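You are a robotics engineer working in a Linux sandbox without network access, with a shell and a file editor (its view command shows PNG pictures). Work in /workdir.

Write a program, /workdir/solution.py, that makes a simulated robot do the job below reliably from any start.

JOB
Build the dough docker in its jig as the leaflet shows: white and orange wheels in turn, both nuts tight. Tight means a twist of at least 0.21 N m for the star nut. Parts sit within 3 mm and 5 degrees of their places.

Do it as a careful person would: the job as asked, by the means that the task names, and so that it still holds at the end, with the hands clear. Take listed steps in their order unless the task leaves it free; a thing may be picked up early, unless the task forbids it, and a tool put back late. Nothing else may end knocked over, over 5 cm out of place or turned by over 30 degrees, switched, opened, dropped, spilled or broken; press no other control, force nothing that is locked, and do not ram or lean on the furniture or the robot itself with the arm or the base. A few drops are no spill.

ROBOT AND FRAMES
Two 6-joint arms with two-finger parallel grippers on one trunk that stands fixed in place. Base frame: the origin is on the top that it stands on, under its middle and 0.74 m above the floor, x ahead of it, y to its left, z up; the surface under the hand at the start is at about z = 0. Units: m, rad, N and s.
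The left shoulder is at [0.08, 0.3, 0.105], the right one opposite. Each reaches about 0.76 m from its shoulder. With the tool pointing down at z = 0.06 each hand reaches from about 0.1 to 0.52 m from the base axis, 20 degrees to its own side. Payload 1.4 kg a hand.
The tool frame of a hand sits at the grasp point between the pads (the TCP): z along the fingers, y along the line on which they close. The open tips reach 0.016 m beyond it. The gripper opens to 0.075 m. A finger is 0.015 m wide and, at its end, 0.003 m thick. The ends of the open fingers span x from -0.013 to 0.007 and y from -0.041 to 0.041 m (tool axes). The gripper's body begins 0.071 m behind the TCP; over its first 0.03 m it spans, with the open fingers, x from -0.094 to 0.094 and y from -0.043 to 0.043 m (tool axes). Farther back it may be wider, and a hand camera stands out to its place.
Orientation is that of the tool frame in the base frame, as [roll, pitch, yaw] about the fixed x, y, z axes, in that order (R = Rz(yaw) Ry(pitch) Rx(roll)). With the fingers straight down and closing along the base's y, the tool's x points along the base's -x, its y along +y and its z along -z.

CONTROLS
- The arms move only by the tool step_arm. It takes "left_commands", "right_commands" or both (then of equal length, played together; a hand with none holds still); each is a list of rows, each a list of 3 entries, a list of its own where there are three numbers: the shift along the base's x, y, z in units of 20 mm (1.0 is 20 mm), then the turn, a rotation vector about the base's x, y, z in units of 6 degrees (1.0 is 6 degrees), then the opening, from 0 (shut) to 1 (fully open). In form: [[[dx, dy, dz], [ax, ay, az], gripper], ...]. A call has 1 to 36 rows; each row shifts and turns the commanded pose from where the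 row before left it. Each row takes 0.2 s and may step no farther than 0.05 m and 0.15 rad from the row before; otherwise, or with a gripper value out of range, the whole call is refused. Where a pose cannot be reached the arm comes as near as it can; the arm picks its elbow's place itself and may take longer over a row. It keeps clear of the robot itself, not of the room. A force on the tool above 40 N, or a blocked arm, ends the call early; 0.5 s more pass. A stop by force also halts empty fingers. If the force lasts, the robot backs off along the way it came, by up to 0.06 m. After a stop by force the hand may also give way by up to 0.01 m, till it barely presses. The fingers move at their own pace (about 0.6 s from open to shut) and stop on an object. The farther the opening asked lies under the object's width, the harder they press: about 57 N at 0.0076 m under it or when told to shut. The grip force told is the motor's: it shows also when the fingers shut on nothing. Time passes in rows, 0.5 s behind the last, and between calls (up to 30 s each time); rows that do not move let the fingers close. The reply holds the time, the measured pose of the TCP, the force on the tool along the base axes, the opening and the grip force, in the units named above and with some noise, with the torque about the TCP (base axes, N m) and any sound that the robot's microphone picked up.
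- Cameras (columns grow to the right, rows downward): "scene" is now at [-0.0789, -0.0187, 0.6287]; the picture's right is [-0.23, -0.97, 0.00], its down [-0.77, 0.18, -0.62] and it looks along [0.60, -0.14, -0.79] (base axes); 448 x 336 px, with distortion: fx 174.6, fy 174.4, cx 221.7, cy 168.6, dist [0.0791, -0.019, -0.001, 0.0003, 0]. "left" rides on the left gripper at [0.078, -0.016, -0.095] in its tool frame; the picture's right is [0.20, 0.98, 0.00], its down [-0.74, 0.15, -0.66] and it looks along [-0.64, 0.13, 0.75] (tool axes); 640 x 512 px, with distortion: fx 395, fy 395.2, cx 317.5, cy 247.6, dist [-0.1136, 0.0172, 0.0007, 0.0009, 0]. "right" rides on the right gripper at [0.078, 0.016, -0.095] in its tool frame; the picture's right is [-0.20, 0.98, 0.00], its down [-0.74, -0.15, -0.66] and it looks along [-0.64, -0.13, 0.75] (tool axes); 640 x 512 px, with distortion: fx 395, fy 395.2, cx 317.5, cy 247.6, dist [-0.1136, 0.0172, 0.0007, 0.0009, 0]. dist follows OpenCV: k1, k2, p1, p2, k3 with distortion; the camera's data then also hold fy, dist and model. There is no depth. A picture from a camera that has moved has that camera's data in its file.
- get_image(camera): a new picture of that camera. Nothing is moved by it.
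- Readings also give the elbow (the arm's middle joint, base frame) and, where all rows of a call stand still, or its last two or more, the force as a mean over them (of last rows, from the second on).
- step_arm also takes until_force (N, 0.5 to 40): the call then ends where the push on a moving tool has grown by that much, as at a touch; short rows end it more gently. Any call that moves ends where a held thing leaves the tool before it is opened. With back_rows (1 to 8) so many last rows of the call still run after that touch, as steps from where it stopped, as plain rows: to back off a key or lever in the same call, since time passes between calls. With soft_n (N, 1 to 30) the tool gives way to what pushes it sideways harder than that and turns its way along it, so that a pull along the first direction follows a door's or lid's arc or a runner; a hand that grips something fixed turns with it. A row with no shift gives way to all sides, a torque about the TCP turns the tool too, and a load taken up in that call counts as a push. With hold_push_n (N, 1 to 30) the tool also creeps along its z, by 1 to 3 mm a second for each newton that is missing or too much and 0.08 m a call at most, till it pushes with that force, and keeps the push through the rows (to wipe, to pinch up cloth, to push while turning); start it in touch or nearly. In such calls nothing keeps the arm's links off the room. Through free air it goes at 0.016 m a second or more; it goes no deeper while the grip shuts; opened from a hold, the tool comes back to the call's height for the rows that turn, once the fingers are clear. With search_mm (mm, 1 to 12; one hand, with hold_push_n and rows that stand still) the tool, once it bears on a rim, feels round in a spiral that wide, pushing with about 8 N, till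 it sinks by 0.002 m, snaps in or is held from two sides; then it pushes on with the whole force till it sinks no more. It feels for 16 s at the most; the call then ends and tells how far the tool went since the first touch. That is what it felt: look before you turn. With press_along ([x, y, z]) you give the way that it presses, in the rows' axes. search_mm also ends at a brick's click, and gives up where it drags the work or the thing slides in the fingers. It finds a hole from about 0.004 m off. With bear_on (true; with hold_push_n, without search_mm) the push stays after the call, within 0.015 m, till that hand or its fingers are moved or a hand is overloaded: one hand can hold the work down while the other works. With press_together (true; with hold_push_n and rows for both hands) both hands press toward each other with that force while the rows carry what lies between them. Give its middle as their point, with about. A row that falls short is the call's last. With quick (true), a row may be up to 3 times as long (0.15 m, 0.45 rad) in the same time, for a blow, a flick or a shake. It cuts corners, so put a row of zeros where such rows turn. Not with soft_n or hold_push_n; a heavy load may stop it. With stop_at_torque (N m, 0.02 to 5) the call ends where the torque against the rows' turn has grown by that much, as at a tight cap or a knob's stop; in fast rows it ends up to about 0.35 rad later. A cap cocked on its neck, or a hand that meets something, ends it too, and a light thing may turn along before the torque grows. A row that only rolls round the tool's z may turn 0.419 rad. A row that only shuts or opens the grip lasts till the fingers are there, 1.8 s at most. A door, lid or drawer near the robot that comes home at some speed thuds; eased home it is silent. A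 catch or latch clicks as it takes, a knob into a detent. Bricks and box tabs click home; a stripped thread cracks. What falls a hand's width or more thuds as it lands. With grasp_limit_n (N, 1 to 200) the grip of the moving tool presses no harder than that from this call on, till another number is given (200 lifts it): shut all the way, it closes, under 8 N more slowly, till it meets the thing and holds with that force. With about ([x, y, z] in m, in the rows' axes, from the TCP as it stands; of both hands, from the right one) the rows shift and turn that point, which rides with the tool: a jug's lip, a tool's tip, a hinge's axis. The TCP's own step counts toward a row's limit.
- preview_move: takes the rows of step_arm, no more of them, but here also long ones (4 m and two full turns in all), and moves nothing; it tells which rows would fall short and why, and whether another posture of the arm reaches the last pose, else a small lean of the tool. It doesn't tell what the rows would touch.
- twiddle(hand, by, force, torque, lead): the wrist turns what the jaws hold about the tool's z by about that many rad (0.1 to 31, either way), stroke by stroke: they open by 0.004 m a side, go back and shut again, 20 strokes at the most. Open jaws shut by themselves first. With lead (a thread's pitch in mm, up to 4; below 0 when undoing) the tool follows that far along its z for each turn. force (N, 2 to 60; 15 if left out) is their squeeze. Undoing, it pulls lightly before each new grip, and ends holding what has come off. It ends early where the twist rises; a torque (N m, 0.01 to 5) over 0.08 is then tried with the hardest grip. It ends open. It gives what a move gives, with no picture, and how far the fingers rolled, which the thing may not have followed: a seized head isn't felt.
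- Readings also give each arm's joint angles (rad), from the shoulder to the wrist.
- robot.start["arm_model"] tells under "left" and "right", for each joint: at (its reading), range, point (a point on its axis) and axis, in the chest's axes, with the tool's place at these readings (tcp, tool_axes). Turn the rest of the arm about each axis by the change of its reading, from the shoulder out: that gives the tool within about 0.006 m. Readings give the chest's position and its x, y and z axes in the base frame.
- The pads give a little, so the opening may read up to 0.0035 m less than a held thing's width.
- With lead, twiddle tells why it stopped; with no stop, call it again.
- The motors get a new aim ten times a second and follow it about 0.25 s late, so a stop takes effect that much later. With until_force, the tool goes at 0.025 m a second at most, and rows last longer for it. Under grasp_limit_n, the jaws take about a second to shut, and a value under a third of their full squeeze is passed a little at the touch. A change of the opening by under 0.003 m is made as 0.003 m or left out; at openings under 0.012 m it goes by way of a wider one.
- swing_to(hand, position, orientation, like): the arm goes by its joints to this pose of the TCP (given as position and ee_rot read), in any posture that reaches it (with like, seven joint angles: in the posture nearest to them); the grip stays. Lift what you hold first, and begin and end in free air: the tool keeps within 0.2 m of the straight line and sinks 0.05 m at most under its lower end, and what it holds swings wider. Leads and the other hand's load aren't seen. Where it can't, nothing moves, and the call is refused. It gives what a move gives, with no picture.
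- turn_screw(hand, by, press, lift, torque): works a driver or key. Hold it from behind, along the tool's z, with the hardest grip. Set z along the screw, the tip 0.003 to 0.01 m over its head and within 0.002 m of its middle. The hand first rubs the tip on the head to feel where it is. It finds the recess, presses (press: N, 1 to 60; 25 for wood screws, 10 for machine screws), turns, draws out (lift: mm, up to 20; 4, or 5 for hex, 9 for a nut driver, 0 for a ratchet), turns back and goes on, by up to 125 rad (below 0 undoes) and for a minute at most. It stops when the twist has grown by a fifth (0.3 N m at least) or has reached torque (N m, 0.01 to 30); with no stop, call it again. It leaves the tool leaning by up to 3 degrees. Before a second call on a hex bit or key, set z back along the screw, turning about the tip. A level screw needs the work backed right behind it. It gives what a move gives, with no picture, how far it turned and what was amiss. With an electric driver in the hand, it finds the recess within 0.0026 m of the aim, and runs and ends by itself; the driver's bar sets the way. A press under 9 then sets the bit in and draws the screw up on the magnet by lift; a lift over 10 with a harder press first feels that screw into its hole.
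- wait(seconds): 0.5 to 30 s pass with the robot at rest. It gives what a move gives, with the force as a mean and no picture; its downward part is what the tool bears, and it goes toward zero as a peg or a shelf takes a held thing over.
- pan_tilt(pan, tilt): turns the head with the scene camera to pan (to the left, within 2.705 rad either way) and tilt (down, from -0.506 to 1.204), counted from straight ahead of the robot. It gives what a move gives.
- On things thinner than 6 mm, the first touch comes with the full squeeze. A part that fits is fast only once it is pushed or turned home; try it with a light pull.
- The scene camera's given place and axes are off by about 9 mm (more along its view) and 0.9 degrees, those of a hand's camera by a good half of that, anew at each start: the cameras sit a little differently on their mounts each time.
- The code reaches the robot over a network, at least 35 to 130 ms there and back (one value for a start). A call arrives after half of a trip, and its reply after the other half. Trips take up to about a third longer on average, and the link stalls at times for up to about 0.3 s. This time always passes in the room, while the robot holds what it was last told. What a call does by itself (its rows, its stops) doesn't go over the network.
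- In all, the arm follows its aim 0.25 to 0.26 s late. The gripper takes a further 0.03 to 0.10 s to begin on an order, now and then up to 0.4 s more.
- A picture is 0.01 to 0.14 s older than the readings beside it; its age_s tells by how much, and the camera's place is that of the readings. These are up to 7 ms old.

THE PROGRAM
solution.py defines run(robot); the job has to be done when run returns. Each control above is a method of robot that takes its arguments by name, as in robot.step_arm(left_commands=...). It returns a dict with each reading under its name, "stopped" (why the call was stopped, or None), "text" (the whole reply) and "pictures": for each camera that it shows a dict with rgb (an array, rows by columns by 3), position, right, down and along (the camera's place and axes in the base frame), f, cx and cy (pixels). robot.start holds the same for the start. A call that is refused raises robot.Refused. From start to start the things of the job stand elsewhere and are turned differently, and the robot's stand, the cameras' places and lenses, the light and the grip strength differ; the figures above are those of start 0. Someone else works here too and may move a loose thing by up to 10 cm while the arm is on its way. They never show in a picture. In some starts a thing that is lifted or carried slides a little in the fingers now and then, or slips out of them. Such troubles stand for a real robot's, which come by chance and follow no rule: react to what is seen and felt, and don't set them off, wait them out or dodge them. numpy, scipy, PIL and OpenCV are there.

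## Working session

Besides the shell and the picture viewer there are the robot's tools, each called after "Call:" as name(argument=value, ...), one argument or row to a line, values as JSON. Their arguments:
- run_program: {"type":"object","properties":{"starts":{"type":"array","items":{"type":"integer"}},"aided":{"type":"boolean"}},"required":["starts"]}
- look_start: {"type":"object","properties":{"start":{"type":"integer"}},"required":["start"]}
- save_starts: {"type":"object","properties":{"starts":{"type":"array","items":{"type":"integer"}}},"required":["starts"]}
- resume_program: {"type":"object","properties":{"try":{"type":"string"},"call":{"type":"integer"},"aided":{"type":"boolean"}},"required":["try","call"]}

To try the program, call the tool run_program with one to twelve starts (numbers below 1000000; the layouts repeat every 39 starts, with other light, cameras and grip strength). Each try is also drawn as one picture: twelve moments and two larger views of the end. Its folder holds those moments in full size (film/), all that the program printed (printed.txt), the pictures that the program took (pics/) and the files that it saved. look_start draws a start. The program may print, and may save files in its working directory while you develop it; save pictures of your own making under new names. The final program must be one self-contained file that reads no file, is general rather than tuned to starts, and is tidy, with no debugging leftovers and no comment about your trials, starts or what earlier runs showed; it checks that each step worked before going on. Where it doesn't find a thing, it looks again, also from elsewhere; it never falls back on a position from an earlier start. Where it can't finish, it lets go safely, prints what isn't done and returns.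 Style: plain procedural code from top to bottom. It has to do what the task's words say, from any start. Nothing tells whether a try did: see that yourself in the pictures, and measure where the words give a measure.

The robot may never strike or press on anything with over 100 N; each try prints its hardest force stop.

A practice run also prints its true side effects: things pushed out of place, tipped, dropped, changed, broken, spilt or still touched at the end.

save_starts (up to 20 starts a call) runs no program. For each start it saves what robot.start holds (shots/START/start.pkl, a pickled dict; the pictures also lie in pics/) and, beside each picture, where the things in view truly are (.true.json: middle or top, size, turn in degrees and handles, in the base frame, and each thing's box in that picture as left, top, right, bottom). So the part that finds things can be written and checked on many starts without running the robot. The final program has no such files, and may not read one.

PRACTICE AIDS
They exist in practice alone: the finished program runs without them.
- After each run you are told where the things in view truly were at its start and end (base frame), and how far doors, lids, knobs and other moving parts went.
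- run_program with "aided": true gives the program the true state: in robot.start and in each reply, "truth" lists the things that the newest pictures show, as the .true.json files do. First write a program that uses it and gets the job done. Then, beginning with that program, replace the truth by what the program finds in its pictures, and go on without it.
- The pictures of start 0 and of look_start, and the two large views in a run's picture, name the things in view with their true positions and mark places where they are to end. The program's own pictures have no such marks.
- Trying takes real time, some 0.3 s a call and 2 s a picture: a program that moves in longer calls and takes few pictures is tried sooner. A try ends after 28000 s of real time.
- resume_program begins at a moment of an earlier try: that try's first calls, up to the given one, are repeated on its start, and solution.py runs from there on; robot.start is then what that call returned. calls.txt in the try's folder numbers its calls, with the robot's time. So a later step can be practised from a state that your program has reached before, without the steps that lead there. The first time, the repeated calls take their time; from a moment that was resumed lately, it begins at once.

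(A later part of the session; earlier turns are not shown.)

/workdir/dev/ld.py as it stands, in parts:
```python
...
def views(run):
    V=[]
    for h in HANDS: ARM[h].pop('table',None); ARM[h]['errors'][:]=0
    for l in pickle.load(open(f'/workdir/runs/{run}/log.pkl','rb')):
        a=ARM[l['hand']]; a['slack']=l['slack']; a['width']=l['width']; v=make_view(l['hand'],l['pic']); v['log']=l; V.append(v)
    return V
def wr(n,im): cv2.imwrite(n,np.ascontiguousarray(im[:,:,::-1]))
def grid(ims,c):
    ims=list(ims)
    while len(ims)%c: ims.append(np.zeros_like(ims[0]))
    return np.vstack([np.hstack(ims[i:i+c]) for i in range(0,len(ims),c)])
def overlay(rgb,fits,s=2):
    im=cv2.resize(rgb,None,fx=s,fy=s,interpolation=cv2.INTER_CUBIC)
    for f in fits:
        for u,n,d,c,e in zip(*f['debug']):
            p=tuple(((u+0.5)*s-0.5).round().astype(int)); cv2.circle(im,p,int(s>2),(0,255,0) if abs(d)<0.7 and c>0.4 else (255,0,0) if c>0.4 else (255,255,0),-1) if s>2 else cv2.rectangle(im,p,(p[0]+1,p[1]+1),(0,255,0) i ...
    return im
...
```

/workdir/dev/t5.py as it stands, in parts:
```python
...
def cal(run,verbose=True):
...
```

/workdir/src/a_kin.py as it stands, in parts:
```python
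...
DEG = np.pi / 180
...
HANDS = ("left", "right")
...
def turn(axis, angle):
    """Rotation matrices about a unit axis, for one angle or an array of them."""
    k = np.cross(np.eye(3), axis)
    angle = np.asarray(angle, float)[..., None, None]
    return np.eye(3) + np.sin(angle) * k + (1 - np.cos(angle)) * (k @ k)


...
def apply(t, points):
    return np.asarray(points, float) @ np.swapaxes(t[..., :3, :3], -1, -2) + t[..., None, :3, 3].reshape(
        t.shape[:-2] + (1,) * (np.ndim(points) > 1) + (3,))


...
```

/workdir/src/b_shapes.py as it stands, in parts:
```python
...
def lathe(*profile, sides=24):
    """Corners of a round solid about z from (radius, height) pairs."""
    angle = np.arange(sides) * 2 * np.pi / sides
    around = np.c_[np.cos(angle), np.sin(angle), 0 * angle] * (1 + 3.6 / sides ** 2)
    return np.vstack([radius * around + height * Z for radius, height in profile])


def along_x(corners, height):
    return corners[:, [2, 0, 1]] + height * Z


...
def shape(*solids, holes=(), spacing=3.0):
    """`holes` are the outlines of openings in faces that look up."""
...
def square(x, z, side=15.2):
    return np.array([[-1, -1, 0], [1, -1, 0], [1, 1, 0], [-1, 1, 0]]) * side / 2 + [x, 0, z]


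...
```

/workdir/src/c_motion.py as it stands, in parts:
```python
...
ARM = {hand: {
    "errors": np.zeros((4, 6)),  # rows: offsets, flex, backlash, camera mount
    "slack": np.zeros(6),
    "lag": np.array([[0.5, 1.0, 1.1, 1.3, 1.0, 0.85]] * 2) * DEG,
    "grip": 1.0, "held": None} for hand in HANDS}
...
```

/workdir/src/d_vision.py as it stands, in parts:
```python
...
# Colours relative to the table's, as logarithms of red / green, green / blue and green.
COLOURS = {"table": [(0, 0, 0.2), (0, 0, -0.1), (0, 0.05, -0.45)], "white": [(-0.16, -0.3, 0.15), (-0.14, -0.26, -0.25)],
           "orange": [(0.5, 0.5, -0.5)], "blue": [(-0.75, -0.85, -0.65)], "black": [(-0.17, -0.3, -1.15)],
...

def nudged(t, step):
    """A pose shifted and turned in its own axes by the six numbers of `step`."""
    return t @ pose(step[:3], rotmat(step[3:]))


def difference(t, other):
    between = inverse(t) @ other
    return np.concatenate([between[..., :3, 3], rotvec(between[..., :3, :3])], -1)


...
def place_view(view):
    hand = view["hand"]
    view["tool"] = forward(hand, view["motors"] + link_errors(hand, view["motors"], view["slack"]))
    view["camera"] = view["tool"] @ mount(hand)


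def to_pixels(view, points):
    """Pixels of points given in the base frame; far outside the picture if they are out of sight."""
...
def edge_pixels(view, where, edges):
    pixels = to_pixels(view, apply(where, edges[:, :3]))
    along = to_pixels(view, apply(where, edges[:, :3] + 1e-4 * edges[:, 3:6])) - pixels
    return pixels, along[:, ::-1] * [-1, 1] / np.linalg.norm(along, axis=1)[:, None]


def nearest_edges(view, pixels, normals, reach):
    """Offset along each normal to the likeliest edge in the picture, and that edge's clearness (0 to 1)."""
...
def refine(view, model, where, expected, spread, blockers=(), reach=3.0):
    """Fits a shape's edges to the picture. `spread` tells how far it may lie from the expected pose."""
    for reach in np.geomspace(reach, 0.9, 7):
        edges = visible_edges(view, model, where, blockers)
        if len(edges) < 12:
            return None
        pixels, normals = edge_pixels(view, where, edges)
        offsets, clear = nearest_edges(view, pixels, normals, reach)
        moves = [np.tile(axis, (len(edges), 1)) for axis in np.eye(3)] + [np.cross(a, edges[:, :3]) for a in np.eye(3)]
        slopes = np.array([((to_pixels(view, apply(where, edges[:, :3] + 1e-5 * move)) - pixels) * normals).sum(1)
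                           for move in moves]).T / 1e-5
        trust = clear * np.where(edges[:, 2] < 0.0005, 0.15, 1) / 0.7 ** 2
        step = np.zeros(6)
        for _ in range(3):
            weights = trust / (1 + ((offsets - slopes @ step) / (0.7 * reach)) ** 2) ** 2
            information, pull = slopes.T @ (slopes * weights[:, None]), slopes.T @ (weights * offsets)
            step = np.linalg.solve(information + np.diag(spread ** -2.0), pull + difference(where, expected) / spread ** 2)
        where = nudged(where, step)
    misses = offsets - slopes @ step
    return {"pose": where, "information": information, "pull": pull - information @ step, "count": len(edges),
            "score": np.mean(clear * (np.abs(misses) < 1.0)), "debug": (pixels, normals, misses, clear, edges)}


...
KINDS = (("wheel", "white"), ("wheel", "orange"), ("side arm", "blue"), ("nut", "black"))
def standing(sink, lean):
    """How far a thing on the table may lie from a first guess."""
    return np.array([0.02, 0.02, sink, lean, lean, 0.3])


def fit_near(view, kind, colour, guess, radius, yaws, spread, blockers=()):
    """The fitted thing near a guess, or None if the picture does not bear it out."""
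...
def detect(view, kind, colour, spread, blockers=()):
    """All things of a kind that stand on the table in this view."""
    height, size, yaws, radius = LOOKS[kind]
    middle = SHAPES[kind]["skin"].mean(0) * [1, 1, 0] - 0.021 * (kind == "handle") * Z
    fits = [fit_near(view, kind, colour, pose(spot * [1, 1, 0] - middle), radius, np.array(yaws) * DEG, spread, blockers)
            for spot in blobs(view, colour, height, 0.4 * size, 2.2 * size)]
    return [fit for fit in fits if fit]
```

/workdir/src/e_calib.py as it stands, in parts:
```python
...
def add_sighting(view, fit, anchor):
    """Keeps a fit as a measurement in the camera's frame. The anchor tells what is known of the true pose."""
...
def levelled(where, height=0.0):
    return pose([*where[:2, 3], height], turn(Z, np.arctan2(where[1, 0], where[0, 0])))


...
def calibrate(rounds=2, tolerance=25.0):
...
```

```bash
cd /workdir; python3 - <<'EOF'
s=open('src/d_vision.py').read()
i=s.index('COLOURS = '); j=s.index('def nudged')
s=s[:i]+'''COLOURS = {"table": [(0, 0, 0.2), (0, 0, -0.1), (0, 0.05, -0.45)], "white": [(-0.14, -0.26, 0.2), (-0.14, -0.26, -0.15)],
           "orange": [(0.44, 0.43, -0.5)], "blue": [(-0.58, -0.8, -0.55)],
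           "black": [(-0.15, -0.3, -0.8), (-0.15, -0.3, -1.3)], "brown": [(0.1, -0.17, -0.9)], "wood": [(0.14, 0.1, -0.3)]}


'''+s[j:]
open('src/d_vision.py','w').write(s)
EOF
cat > dev/t7.py <<'EOF'
exec(open('dev/t5.py').read().split("if __name__")[0])
V=cal('old7')
pickle.dump((V,{h:ARM[h]['errors'] for h in HANDS},WORLD['jig']),open('dev/old7.pkl','wb'))
T={tuple(t['centre']):t for v in V for t in v['log']['truth']}; C=np.array(list(T)); E={}
for v in V:
    for f,s in zip(v['fits'],v['sightings']):
        p=(v['camera']@s['seen'])[:3,3]
        if f['kind']!='jig': i=np.linalg.norm(C[:,:2]-p[:2],axis=1).argmin(); E.setdefault((v['hand'][0],f['kind'],f['colour'],*C[i,:2].tolist()),[]).append(np.r_[(p-C[i]*[1,1,0])*1000,f['score']])
for k,e in sorted(E.items()): print(k,len(e),np.mean(e,0),np.std(e,0))
wr('dev/m.png',grid([overlay(V[i]['log']['pic']['rgb'],V[i]['fits'],1)[::-1,::-1] for i in (25,26,28,29,30,31)],3))
EOF
python3 dev/t7.py
```

```text
old7 0 t 8.0 0.4 170 0 [  2.38 163.95 283.  ]
old7 1 t 7.0 0.4 172 11 [  0.96   6.45 274.8 ]
old7 2 t 8.9 0.4 177 10 [  0.71   3.33 273.93]
left [ 0.29  0.32 -0.11  1.03  3.05  0.  ] [0.58 0.21 0.51 0.17 0.05 0.48] [ 0.   -0.02  0.05  0.   -0.01  0.  ] [ 0.01  0.01 -0.1  -0.04 -0.02 -0.02] [ 2.78  4.13 -4.47] [1.05 0.63 0.74] [-0.29 -0.18 -0.28]
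right [ 0.46 -0.67 -1.57 -0.01  0.6   0.69] [0.72 1.16 1.12 0.8  0.48 0.74] [ 0.   -0.07  0.02  0.    0.    0.  ] [ 0.02 -0.01  0.02  0.01 -0.   -0.  ] [-1.4   0.5  -1.66] [3.26 3.06 2.69] [0.11 0.23 0.31]
jig [375.74  38.89] 1.055168067698414
('l', 'nut', 'black', 0.211, -0.198) 9 [ 6.59 -2.7  -1.9   0.79] [2.01 3.33 0.9  0.09]
('l', 'nut', 'black', 0.402, -0.073) 26 [ 9.26  4.86 -2.02  0.78] [2.9  2.68 1.26 0.08]
('l', 'nut', 'black', 0.634, 0.0) 8 [   3.94 -100.59   -0.08    0.57] [21.59 35.91  0.45  0.06]
('l', 'side arm', 'blue', 0.448, 0.145) 25 [1.6  9.65 0.53 0.94] [1.35 0.86 0.78 0.02]
('l', 'side arm', 'blue', 0.477, -0.127) 24 [9.48 7.33 0.02 0.94] [1.9  2.09 1.06 0.01]
('l', 'wheel', 'orange', 0.202, -0.003) 16 [ 3.52  2.44 -0.36  0.75] [1.31 1.26 0.87 0.04]
('l', 'wheel', 'orange', 0.382, 0.361) 3 [ 1.89 12.56 -0.77  0.75] [0.55 0.86 0.09 0.03]
('l', 'wheel', 'white', 0.15, 0.093) 9 [0.46 3.14 0.04 0.76] [1.29 0.86 1.03 0.09]
('l', 'wheel', 'white', 0.266, 0.112) 24 [ 2.4   6.22 -0.17  0.8 ] [1.41 1.02 0.73 0.08]
('l', 'wheel', 'white', 0.348, 0.201) 13 [ 4.84 10.48 -2.15  0.72] [3.16 2.25 0.92 0.08]
('r', 'nut', 'black', 0.211, -0.198) 2 [1.54 4.79 0.09 0.69] [0.12 0.86 1.04 0.01]
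('r', 'nut', 'black', 0.402, -0.073) 3 [ 7.59 12.73 -2.15  0.73] [2.86 2.01 0.36 0.12]
('r', 'nut', 'black', 0.634, 0.0) 1 [ 36.13 159.48   0.61   0.59] [0. 0. 0. 0.]
('r', 'wheel', 'orange', 0.202, -0.003) 1 [-1.51 10.29 -0.85  0.71] [0. 0. 0. 0.]
('r', 'wheel', 'orange', 0.382, 0.361) 3 [-5.94 18.83  0.38  0.78] [0.58 1.07 0.32 0.02]
```

View /workdir/dev/m.png

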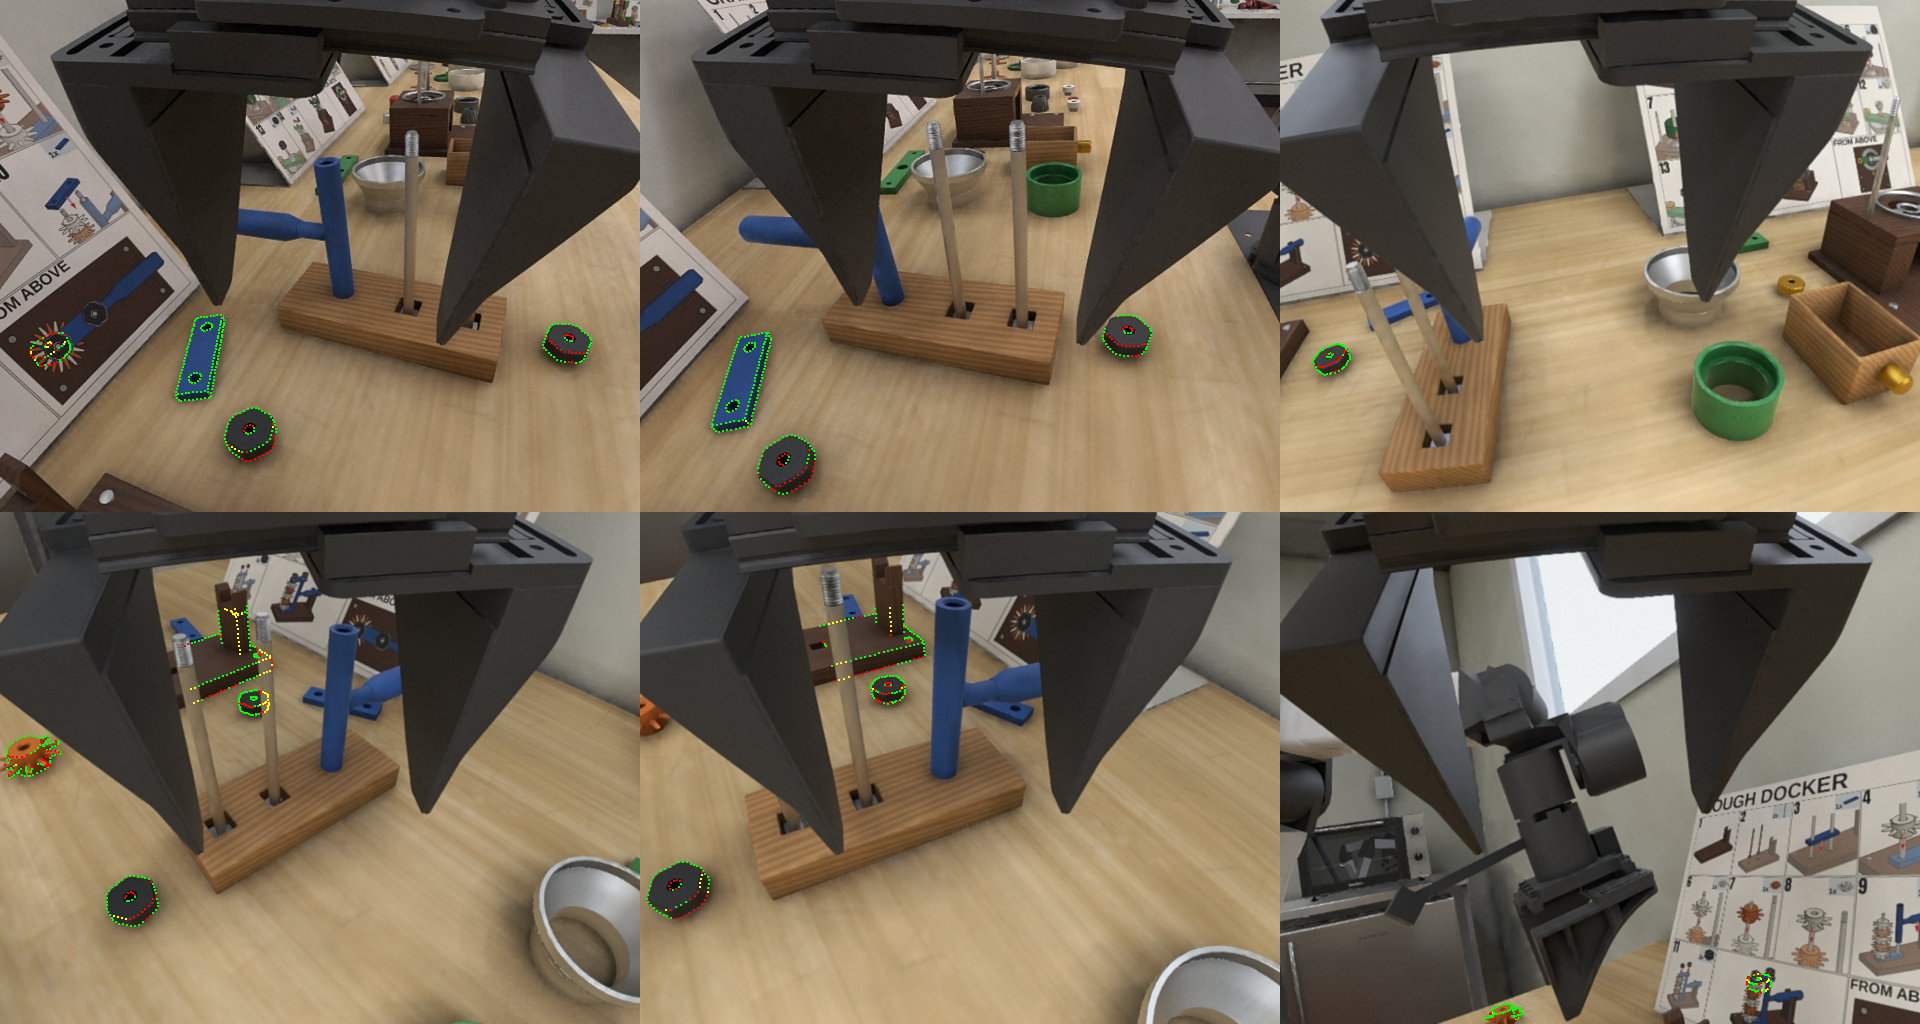

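```bash
cd /workdir; cat > dev/t8.py <<'EOF'
exec(open('dev/ld.py').read())
L=pickle.load(open('runs/old7/log.pkl','rb'))
def cr(i,x,y,w,h,s):
    im=L[i]['pic']['rgb'][::-1,::-1][y:y+h,x:x+w].astype(np.float32); im=(np.clip(im/210,0,1)**0.75*255).astype(np.uint8)
    return cv2.resize(im,None,fx=s,fy=s,interpolation=cv2.INTER_CUBIC)
a=cr(30,90,40,340,360,2.5); b=cr(26,90,100,340,300,2.5)
c=np.hstack([cr(26,105,428,85,75,5),cr(30,0,340,85,75,5)])[:150+225]
wr('dev/m.png',np.hstack([np.vstack([a,np.zeros((225,850,3),np.uint8)]),np.vstack([b,c])]))
EOF
python3 dev/t8.py
```

```text
(no output)
```

View /workdir/dev/m.png

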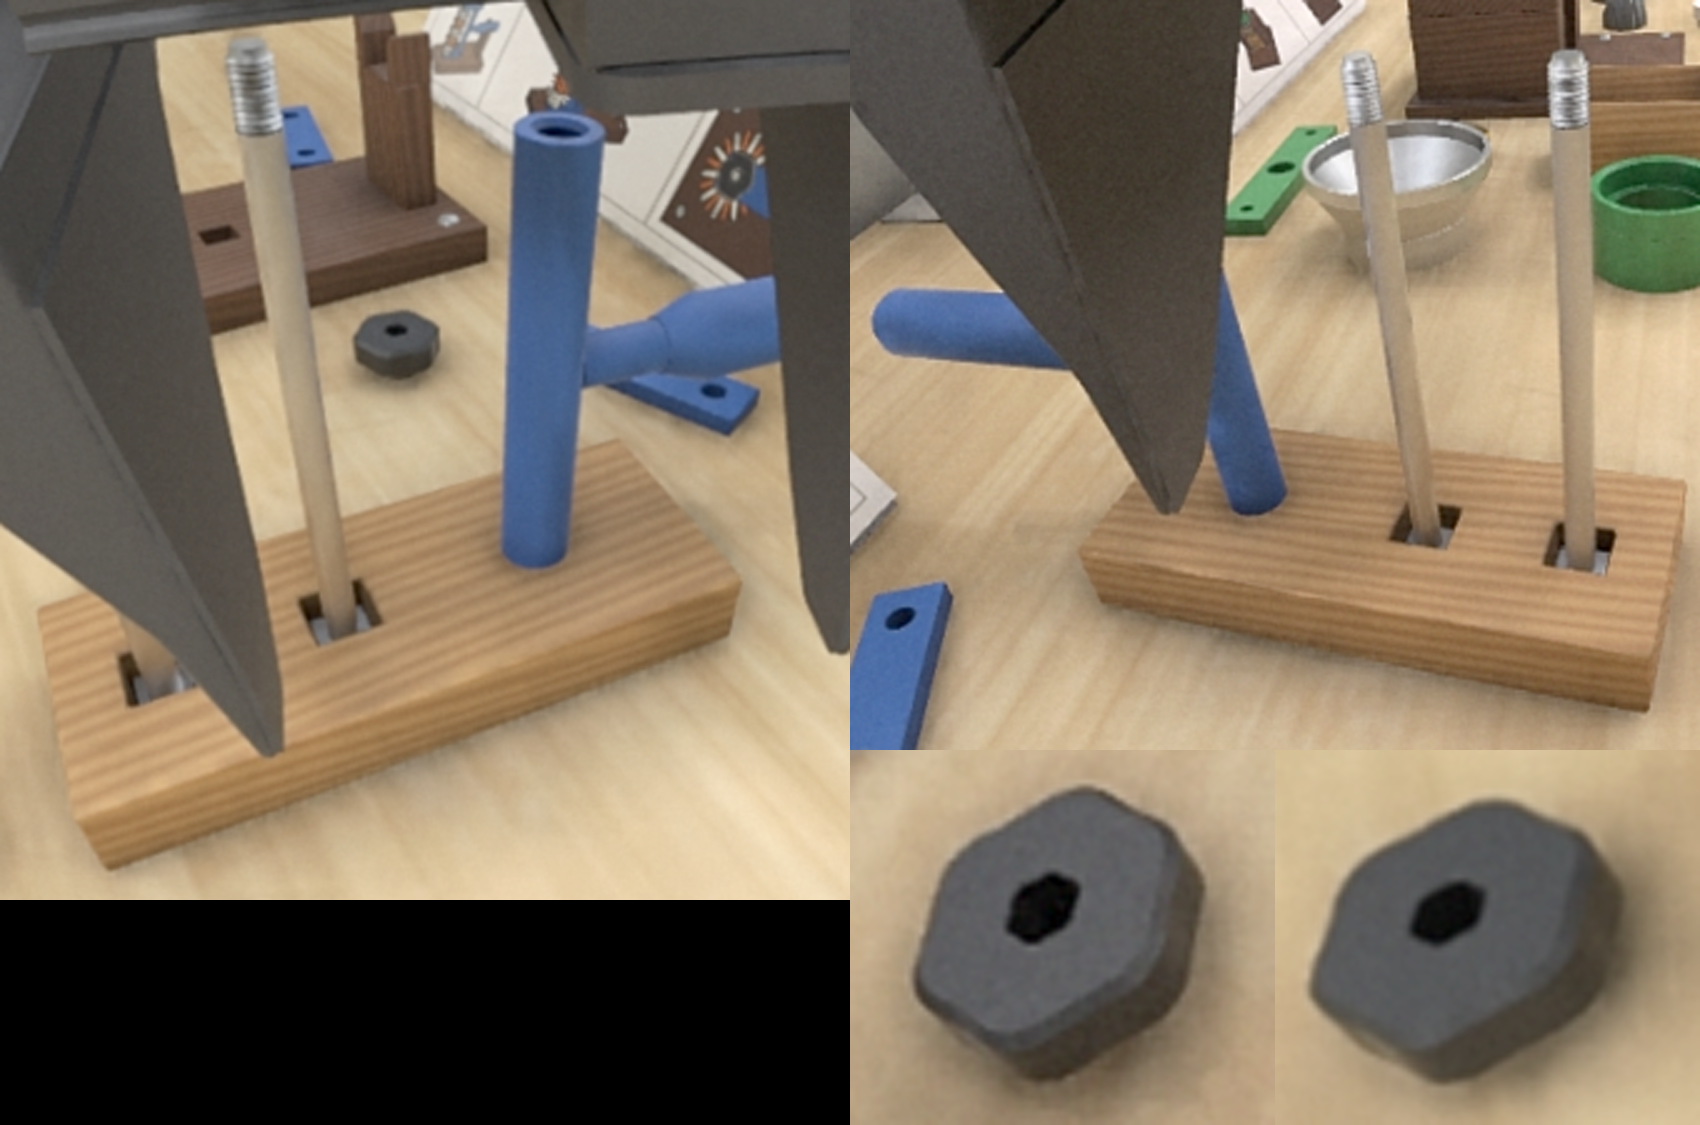

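```bash
cd /workdir; sed -i 's/"debug": (pixels, normals, misses, clear, edges)}/"debug": (pixels, normals, misses, clear, edges), "slopes": slopes}/' src/d_vision.py
cat > dev/dims.py <<'EOF'
exec(open('dev/ld.py').read())
def fit_dims(build,d,items,rounds=5,reach=3,sig=2.0,show=None,crop=None):
    keys=list(d); x=np.array([d[k] for k in keys],float); x0=x.copy()
    for it in range(rounds):
        m=build(**dict(zip(keys,x))); ms=[build(**dict(zip(keys,x+0.3*e))) for e in np.eye(len(x))]
        A=np.eye(len(x))/sig**2; b=(x0-x)/sig**2; sc=[]
        for I in items:
            v=I['view']; f=refine(v,m,I['pose'],I.setdefault('exp',I['pose']),I['spread'],I.get('block',()),reach if it<2 else 2)
            if not f: continue
            I['pose']=f['pose']; I['fit']=f; px,n,miss,clear,e=f['debug']; sc.append(f['score'])
            r=(reach if it<2 else 1.5); miss,clear=nearest_edges(v,px,n,r); J=[]
            for mm in ms:
                p2,n2=edge_pixels(v,f['pose'],mm['edges']); D=np.linalg.norm(e[:,None,:3]-mm['edges'][None,:,:3],axis=2)+0.01*(1-np.abs(e[:,3:6]@mm['edges'][:,3:6].T)); j=D.argmin(1)
                dd=mm['edges'][j,:3]-e[:,:3]; dd-=e[:,3:6]*(dd*e[:,3:6]).sum(1)[:,None]; dd[np.linalg.norm(dd,axis=1)>0.0007]=0
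                J.append(((to_pixels(v,apply(f['pose'],e[:,:3]+dd))-px)*n).sum(1)/0.3)
            J=np.c_[np.array(J).T,f['slopes']]; w=clear*np.where(e[:,2]<0.0005,0.15,1)/(1+(miss/r)**2)**2/0.5
            H=J.T@(J*w[:,None]); g=J.T@(w*miss); k=len(x); Hp=np.linalg.inv(H[k:,k:]+np.diag(I['spread']**-2.)); g[k:]+=difference(f['pose'],I['exp'])/I['spread']**2
            A+=H[:k,:k]-H[:k,k:]@Hp@H[k:,:k]; b+=g[:k]-H[:k,k:]@Hp@g[k:]
        x=x+np.clip(np.linalg.solve(A,b),-2,2)
    print(len(sc),'score %.2f'%np.mean(sc),{k:'%.2f±%.2f'%(a,s) for k,a,s in zip(keys,x,np.sqrt(np.diag(np.linalg.inv(A))))})
    return dict(zip(keys,x))
def crops(items,size=400,pad=12):
    out=[]
    for I in items:
        px=I['fit']['debug'][0]; c=(px.min(0)+px.max(0))/2; r=np.ptp(px,axis=0).max()/2+pad; s=size/2/r
        M=np.array([[-s,0,size/2+s*c[0]],[0,-s,size/2+s*c[1]]]); im=cv2.warpAffine(I['view']['log']['pic']['rgb'],M,(size,size),flags=cv2.INTER_CUBIC)
        for u,n,d,cl,e in zip(*I['fit']['debug']): cv2.circle(im,tuple((M@[*u,1]).round().astype(int)),1,(0,255,0) if abs(d)<0.7 and cl>0.4 else (255,0,0) if cl>0.4 else (255,255,0),-1)
        out.append(im)
    return out
EOF
cat > dev/t9.py <<'EOF'
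exec(open('dev/dims.py').read())
V=views('old7'); VIEWS.clear()
# calibrate with tracked jig, start from earlier result
V0,E,J=pickle.load(open('dev/old7.pkl','rb'))
for h in HANDS: ARM[h]['errors'][:]=E[h]
WORLD['jig']=J
for stage in range(2):
    VIEWS.clear()
    for v in V:
        v['sightings']=[]; place_view(v); v['fits']=[]
        f=fit_near(v,'jig','brown',WORLD['jig'],0.012,[0],standing(0.004,0.01))
        if f: add_sighting(v,f,'jig'); v['fits'].append(f)
        for k,c in KINDS:
            for f in detect(v,k,c,standing(0.003,0.01)):
                if f['pose'][0,3]<0.55:
                    v['fits'].append(f)
                    if k!='nut': add_sighting(v,f,'table')
    calibrate(4)
    for h in HANDS: e=ARM[h]['errors']; print(h,e[0]/DEG,e[1]/DEG,e[2]/DEG,e[3,:3]*1000,e[3,3:]/DEG)
    print(sum(f['kind']=='jig' for v in V for f in v['fits']),np.percentile([s['surprise'] for v in V for s in v['sightings']],[50,90,100]))
for v in V: v.pop('edge maps',None)
pickle.dump((V,{h:ARM[h]['errors'] for h in HANDS},WORLD['jig']),open('dev/old7b.pkl','wb'))
EOF
python3 dev/t9.py; cat > dev/t10.py <<'EOF'
exec(open('dev/dims.py').read())
V,E,J=pickle.load(open('dev/old7b.pkl','rb'))
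def items(kind,far=0.3,sp=standing(0.001,0.004)):
    out=[]
    for v in V:
        for f,s in zip(v['fits'],v['fits']):
            if f['kind']==kind and v['hand']=='left' and np.linalg.norm(f['pose'][:3,3]-v['camera'][:3,3])<far: out.append(dict(view=v,pose=levelled(f['pose']),spread=sp))
    return out
def nut(r0,r1,bev,zb,boss,h):
    o=lambda z,d:np.c_[np.cos(STAR),np.sin(STAR),0*STAR]*(r0-d-r1*np.cos(6*STAR))[:,None]+z*Z
    return shape(np.vstack([o(zb,0),o(16-bev,0),o(16,bev)]),lathe((boss,0),(boss,zb+1),sides=12),holes=[lathe((h,16),sides=12)])
I=items('nut'); fit_dims(nut,dict(r0=15.3,r1=0.66,bev=1,zb=6,boss=8,h=3.2),I); ims=crops(I[:4])
def wheel(hub,p0,p1,tip,hr,hz): return shape(lathe((hub,0),(hub,22)),*[along_x(lathe((p0,14),(p1,tip),sides=8),11)@turn(Z,i*36*DEG).T for i in range(10)],holes=[lathe((hr,22),sides=12)])
I=items('wheel',0.26); fit_dims(wheel,dict(hub=14.9,p0=2.6,p1=1.35,tip=28.3,hr=4.8,hz=0),I); ims+=crops(I[:4])
def arm(L,W,hp,hr): return shape(box((-L/2,L/2),(-W/2,W/2),(0,8)),holes=[lathe((hr,8),sides=12)+[x,0,0] for x in(-hp,hp)])
I=items('side arm'); fit_dims(arm,dict(L=81.6,W=23.7,hp=27.5,hr=4.7),I)
def jig(L,W,H,f0,f1,fw,fi,fz,ft,p1,p2,ps,sx,sy): return shape(box((-L/2,L/2),(-W/2,W/2),(0,H)),box((f0,f1),(-fw,fw),(17,fz)),box((f0,f1),(-fw,-fi),(fz-1,ft)),box((f0,f1),(fi,fw),(fz-1,ft)),holes=[square(x,H,ps) for x in(p1,p2)]+[lathe((3.9,H+1.4),sides=10)+[x,y,0] for x in(-sx,sx) for y in(-sy,sy)],spacing=5)
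I=items('jig',0.4,standing(0.0007,0.002)); fit_dims(jig,dict(L=196.6,W=95.8,H=17.6,f0=73,f1=88.3,fw=19.8,fi=11,fz=70,ft=88,p1=-58.5,p2=-3.5,ps=15.2,sx=85.5,sy=36.1),I,reach=4,rounds=7); ims+=crops(I[3::5][:4])
wr('dev/m.png',grid(ims,4))
EOF
python3 dev/t10.py
```

```text
left [-0.1   0.22 -0.65  1.11  2.91  0.09] [ 0.   -0.04 -0.06 -0.05  0.01  0.  ] [ 0.02  0.   -0.03 -0.04  0.01 -0.02] [ 2.68  3.92 -4.28] [-0.22 -0.1  -0.2 ]
right [-0.02 -0.64 -1.1   0.1   0.73  0.19] [ 0.   -0.05  0.02  0.    0.    0.  ] [ 0.01 -0.    0.    0.   -0.    0.  ] [-1.66  1.07  0.34] [-0.23  0.09  0.17]
31 [ 1.02  4.16 12.88]
left [-0.21  0.22 -0.65  1.11  2.91  0.1 ] [ 0.   -0.04 -0.06 -0.05  0.02  0.  ] [ 0.02  0.   -0.03 -0.04  0.01 -0.02] [ 2.68  3.94 -4.29] [-0.22 -0.1  -0.2 ]
right [-0.14 -0.6  -0.95 -0.04  0.8   0.09] [ 0.   -0.04  0.02  0.    0.    0.  ] [ 0.02 -0.    0.    0.   -0.    0.  ] [-1.47  1.38  0.52] [-0.25  0.1   0.17]
31 [ 0.92  4.15 12.52]
3 score 0.93 {'r0': '15.07±0.20', 'r1': '0.85±0.27', 'bev': '1.22±0.24', 'zb': '6.50±0.28', 'boss': '7.97±2.00', 'h': '3.93±0.07'}
9 score 0.82 {'hub': '15.07±0.05', 'p0': '2.75±0.04', 'p1': '1.22±0.03', 'tip': '28.52±0.06', 'hr': '4.40±0.05', 'hz': '-6.25±1.48'}
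4 score 0.92 {'L': '81.54±0.34', 'W': '23.60±0.11', 'hp': '27.52±0.15', 'hr': '4.60±0.06'}
24 score 0.85 {'L': '197.04±0.17', 'W': '96.12±0.09', 'H': '16.80±0.06', 'f0': '73.20±0.08', 'f1': '88.79±0.11', 'fw': '19.70±0.03', 'fi': '12.53±0.07', 'fz': '69.89±0.09', 'ft': '89.61±0.10', 'p1': '-58.59±0.07', 'p2': '-3.43±0.06', 'ps': '14.94±0.05', 'sx': '85.67±0.08', 'sy': '36.22±0.04'}
```

View /workdir/dev/m.png

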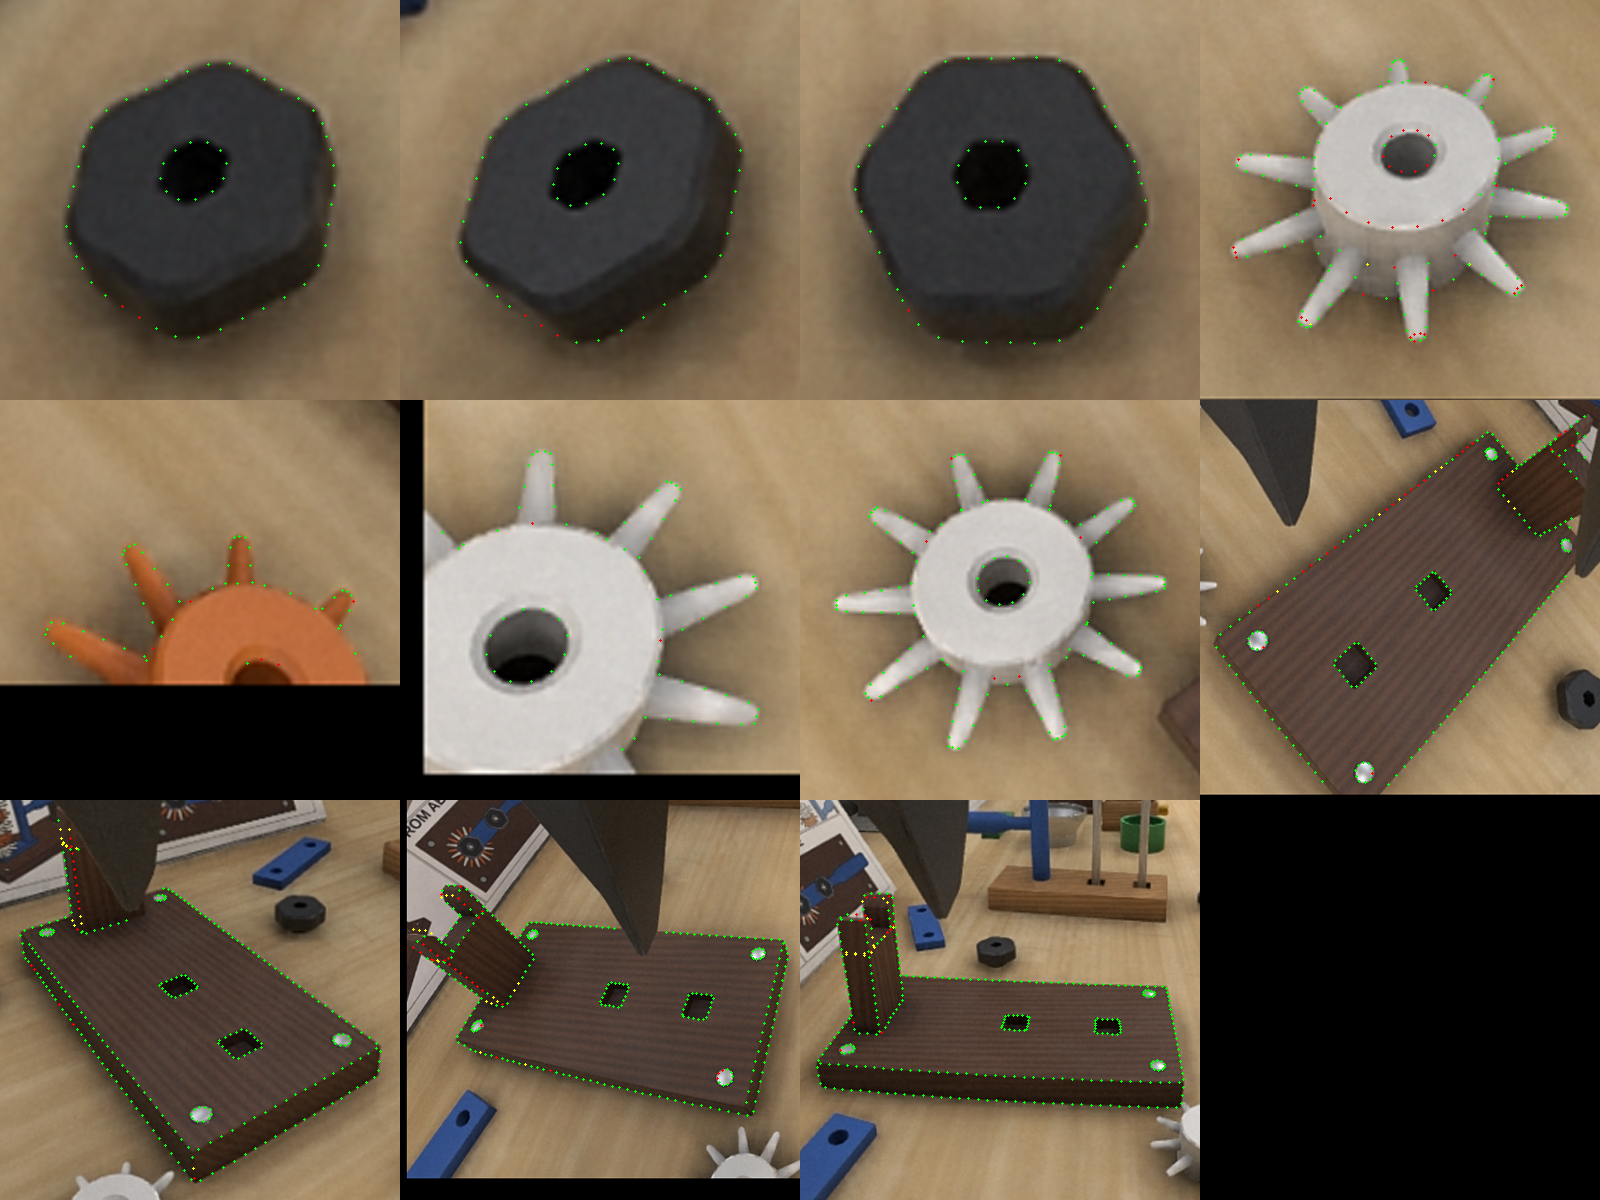

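```bash
cd /workdir && wc -l src/*.py dev/*.py
```

```text
  100 src/a_kin.py
  110 src/b_shapes.py
  124 src/c_motion.py
  249 src/d_vision.py
   83 src/e_calib.py
   10 dev/ba1.py
   44 dev/ba2.py
   38 dev/ba3.py
   21 dev/ba4.py
   29 dev/dims.py
   15 dev/gen1.py
   39 dev/kin.py
   23 dev/ld.py
   36 dev/lib0.py
   41 dev/lib1.py
   61 dev/meas.py
   50 dev/meas2.py
   13 dev/mont.py
   10 dev/ov.py
   14 dev/t1.py
   19 dev/t10.py
   15 dev/t2.py
    8 dev/t3.py
   16 dev/t4.py
   32 dev/t5.py
   19 dev/t6.py
   10 dev/t7.py
    8 dev/t8.py
   22 dev/t9.py
   14 dev/tab.py
   37 dev/vis.py
   37 dev/x_ctl.py
   31 dev/x_survey.py
 1378 total
```

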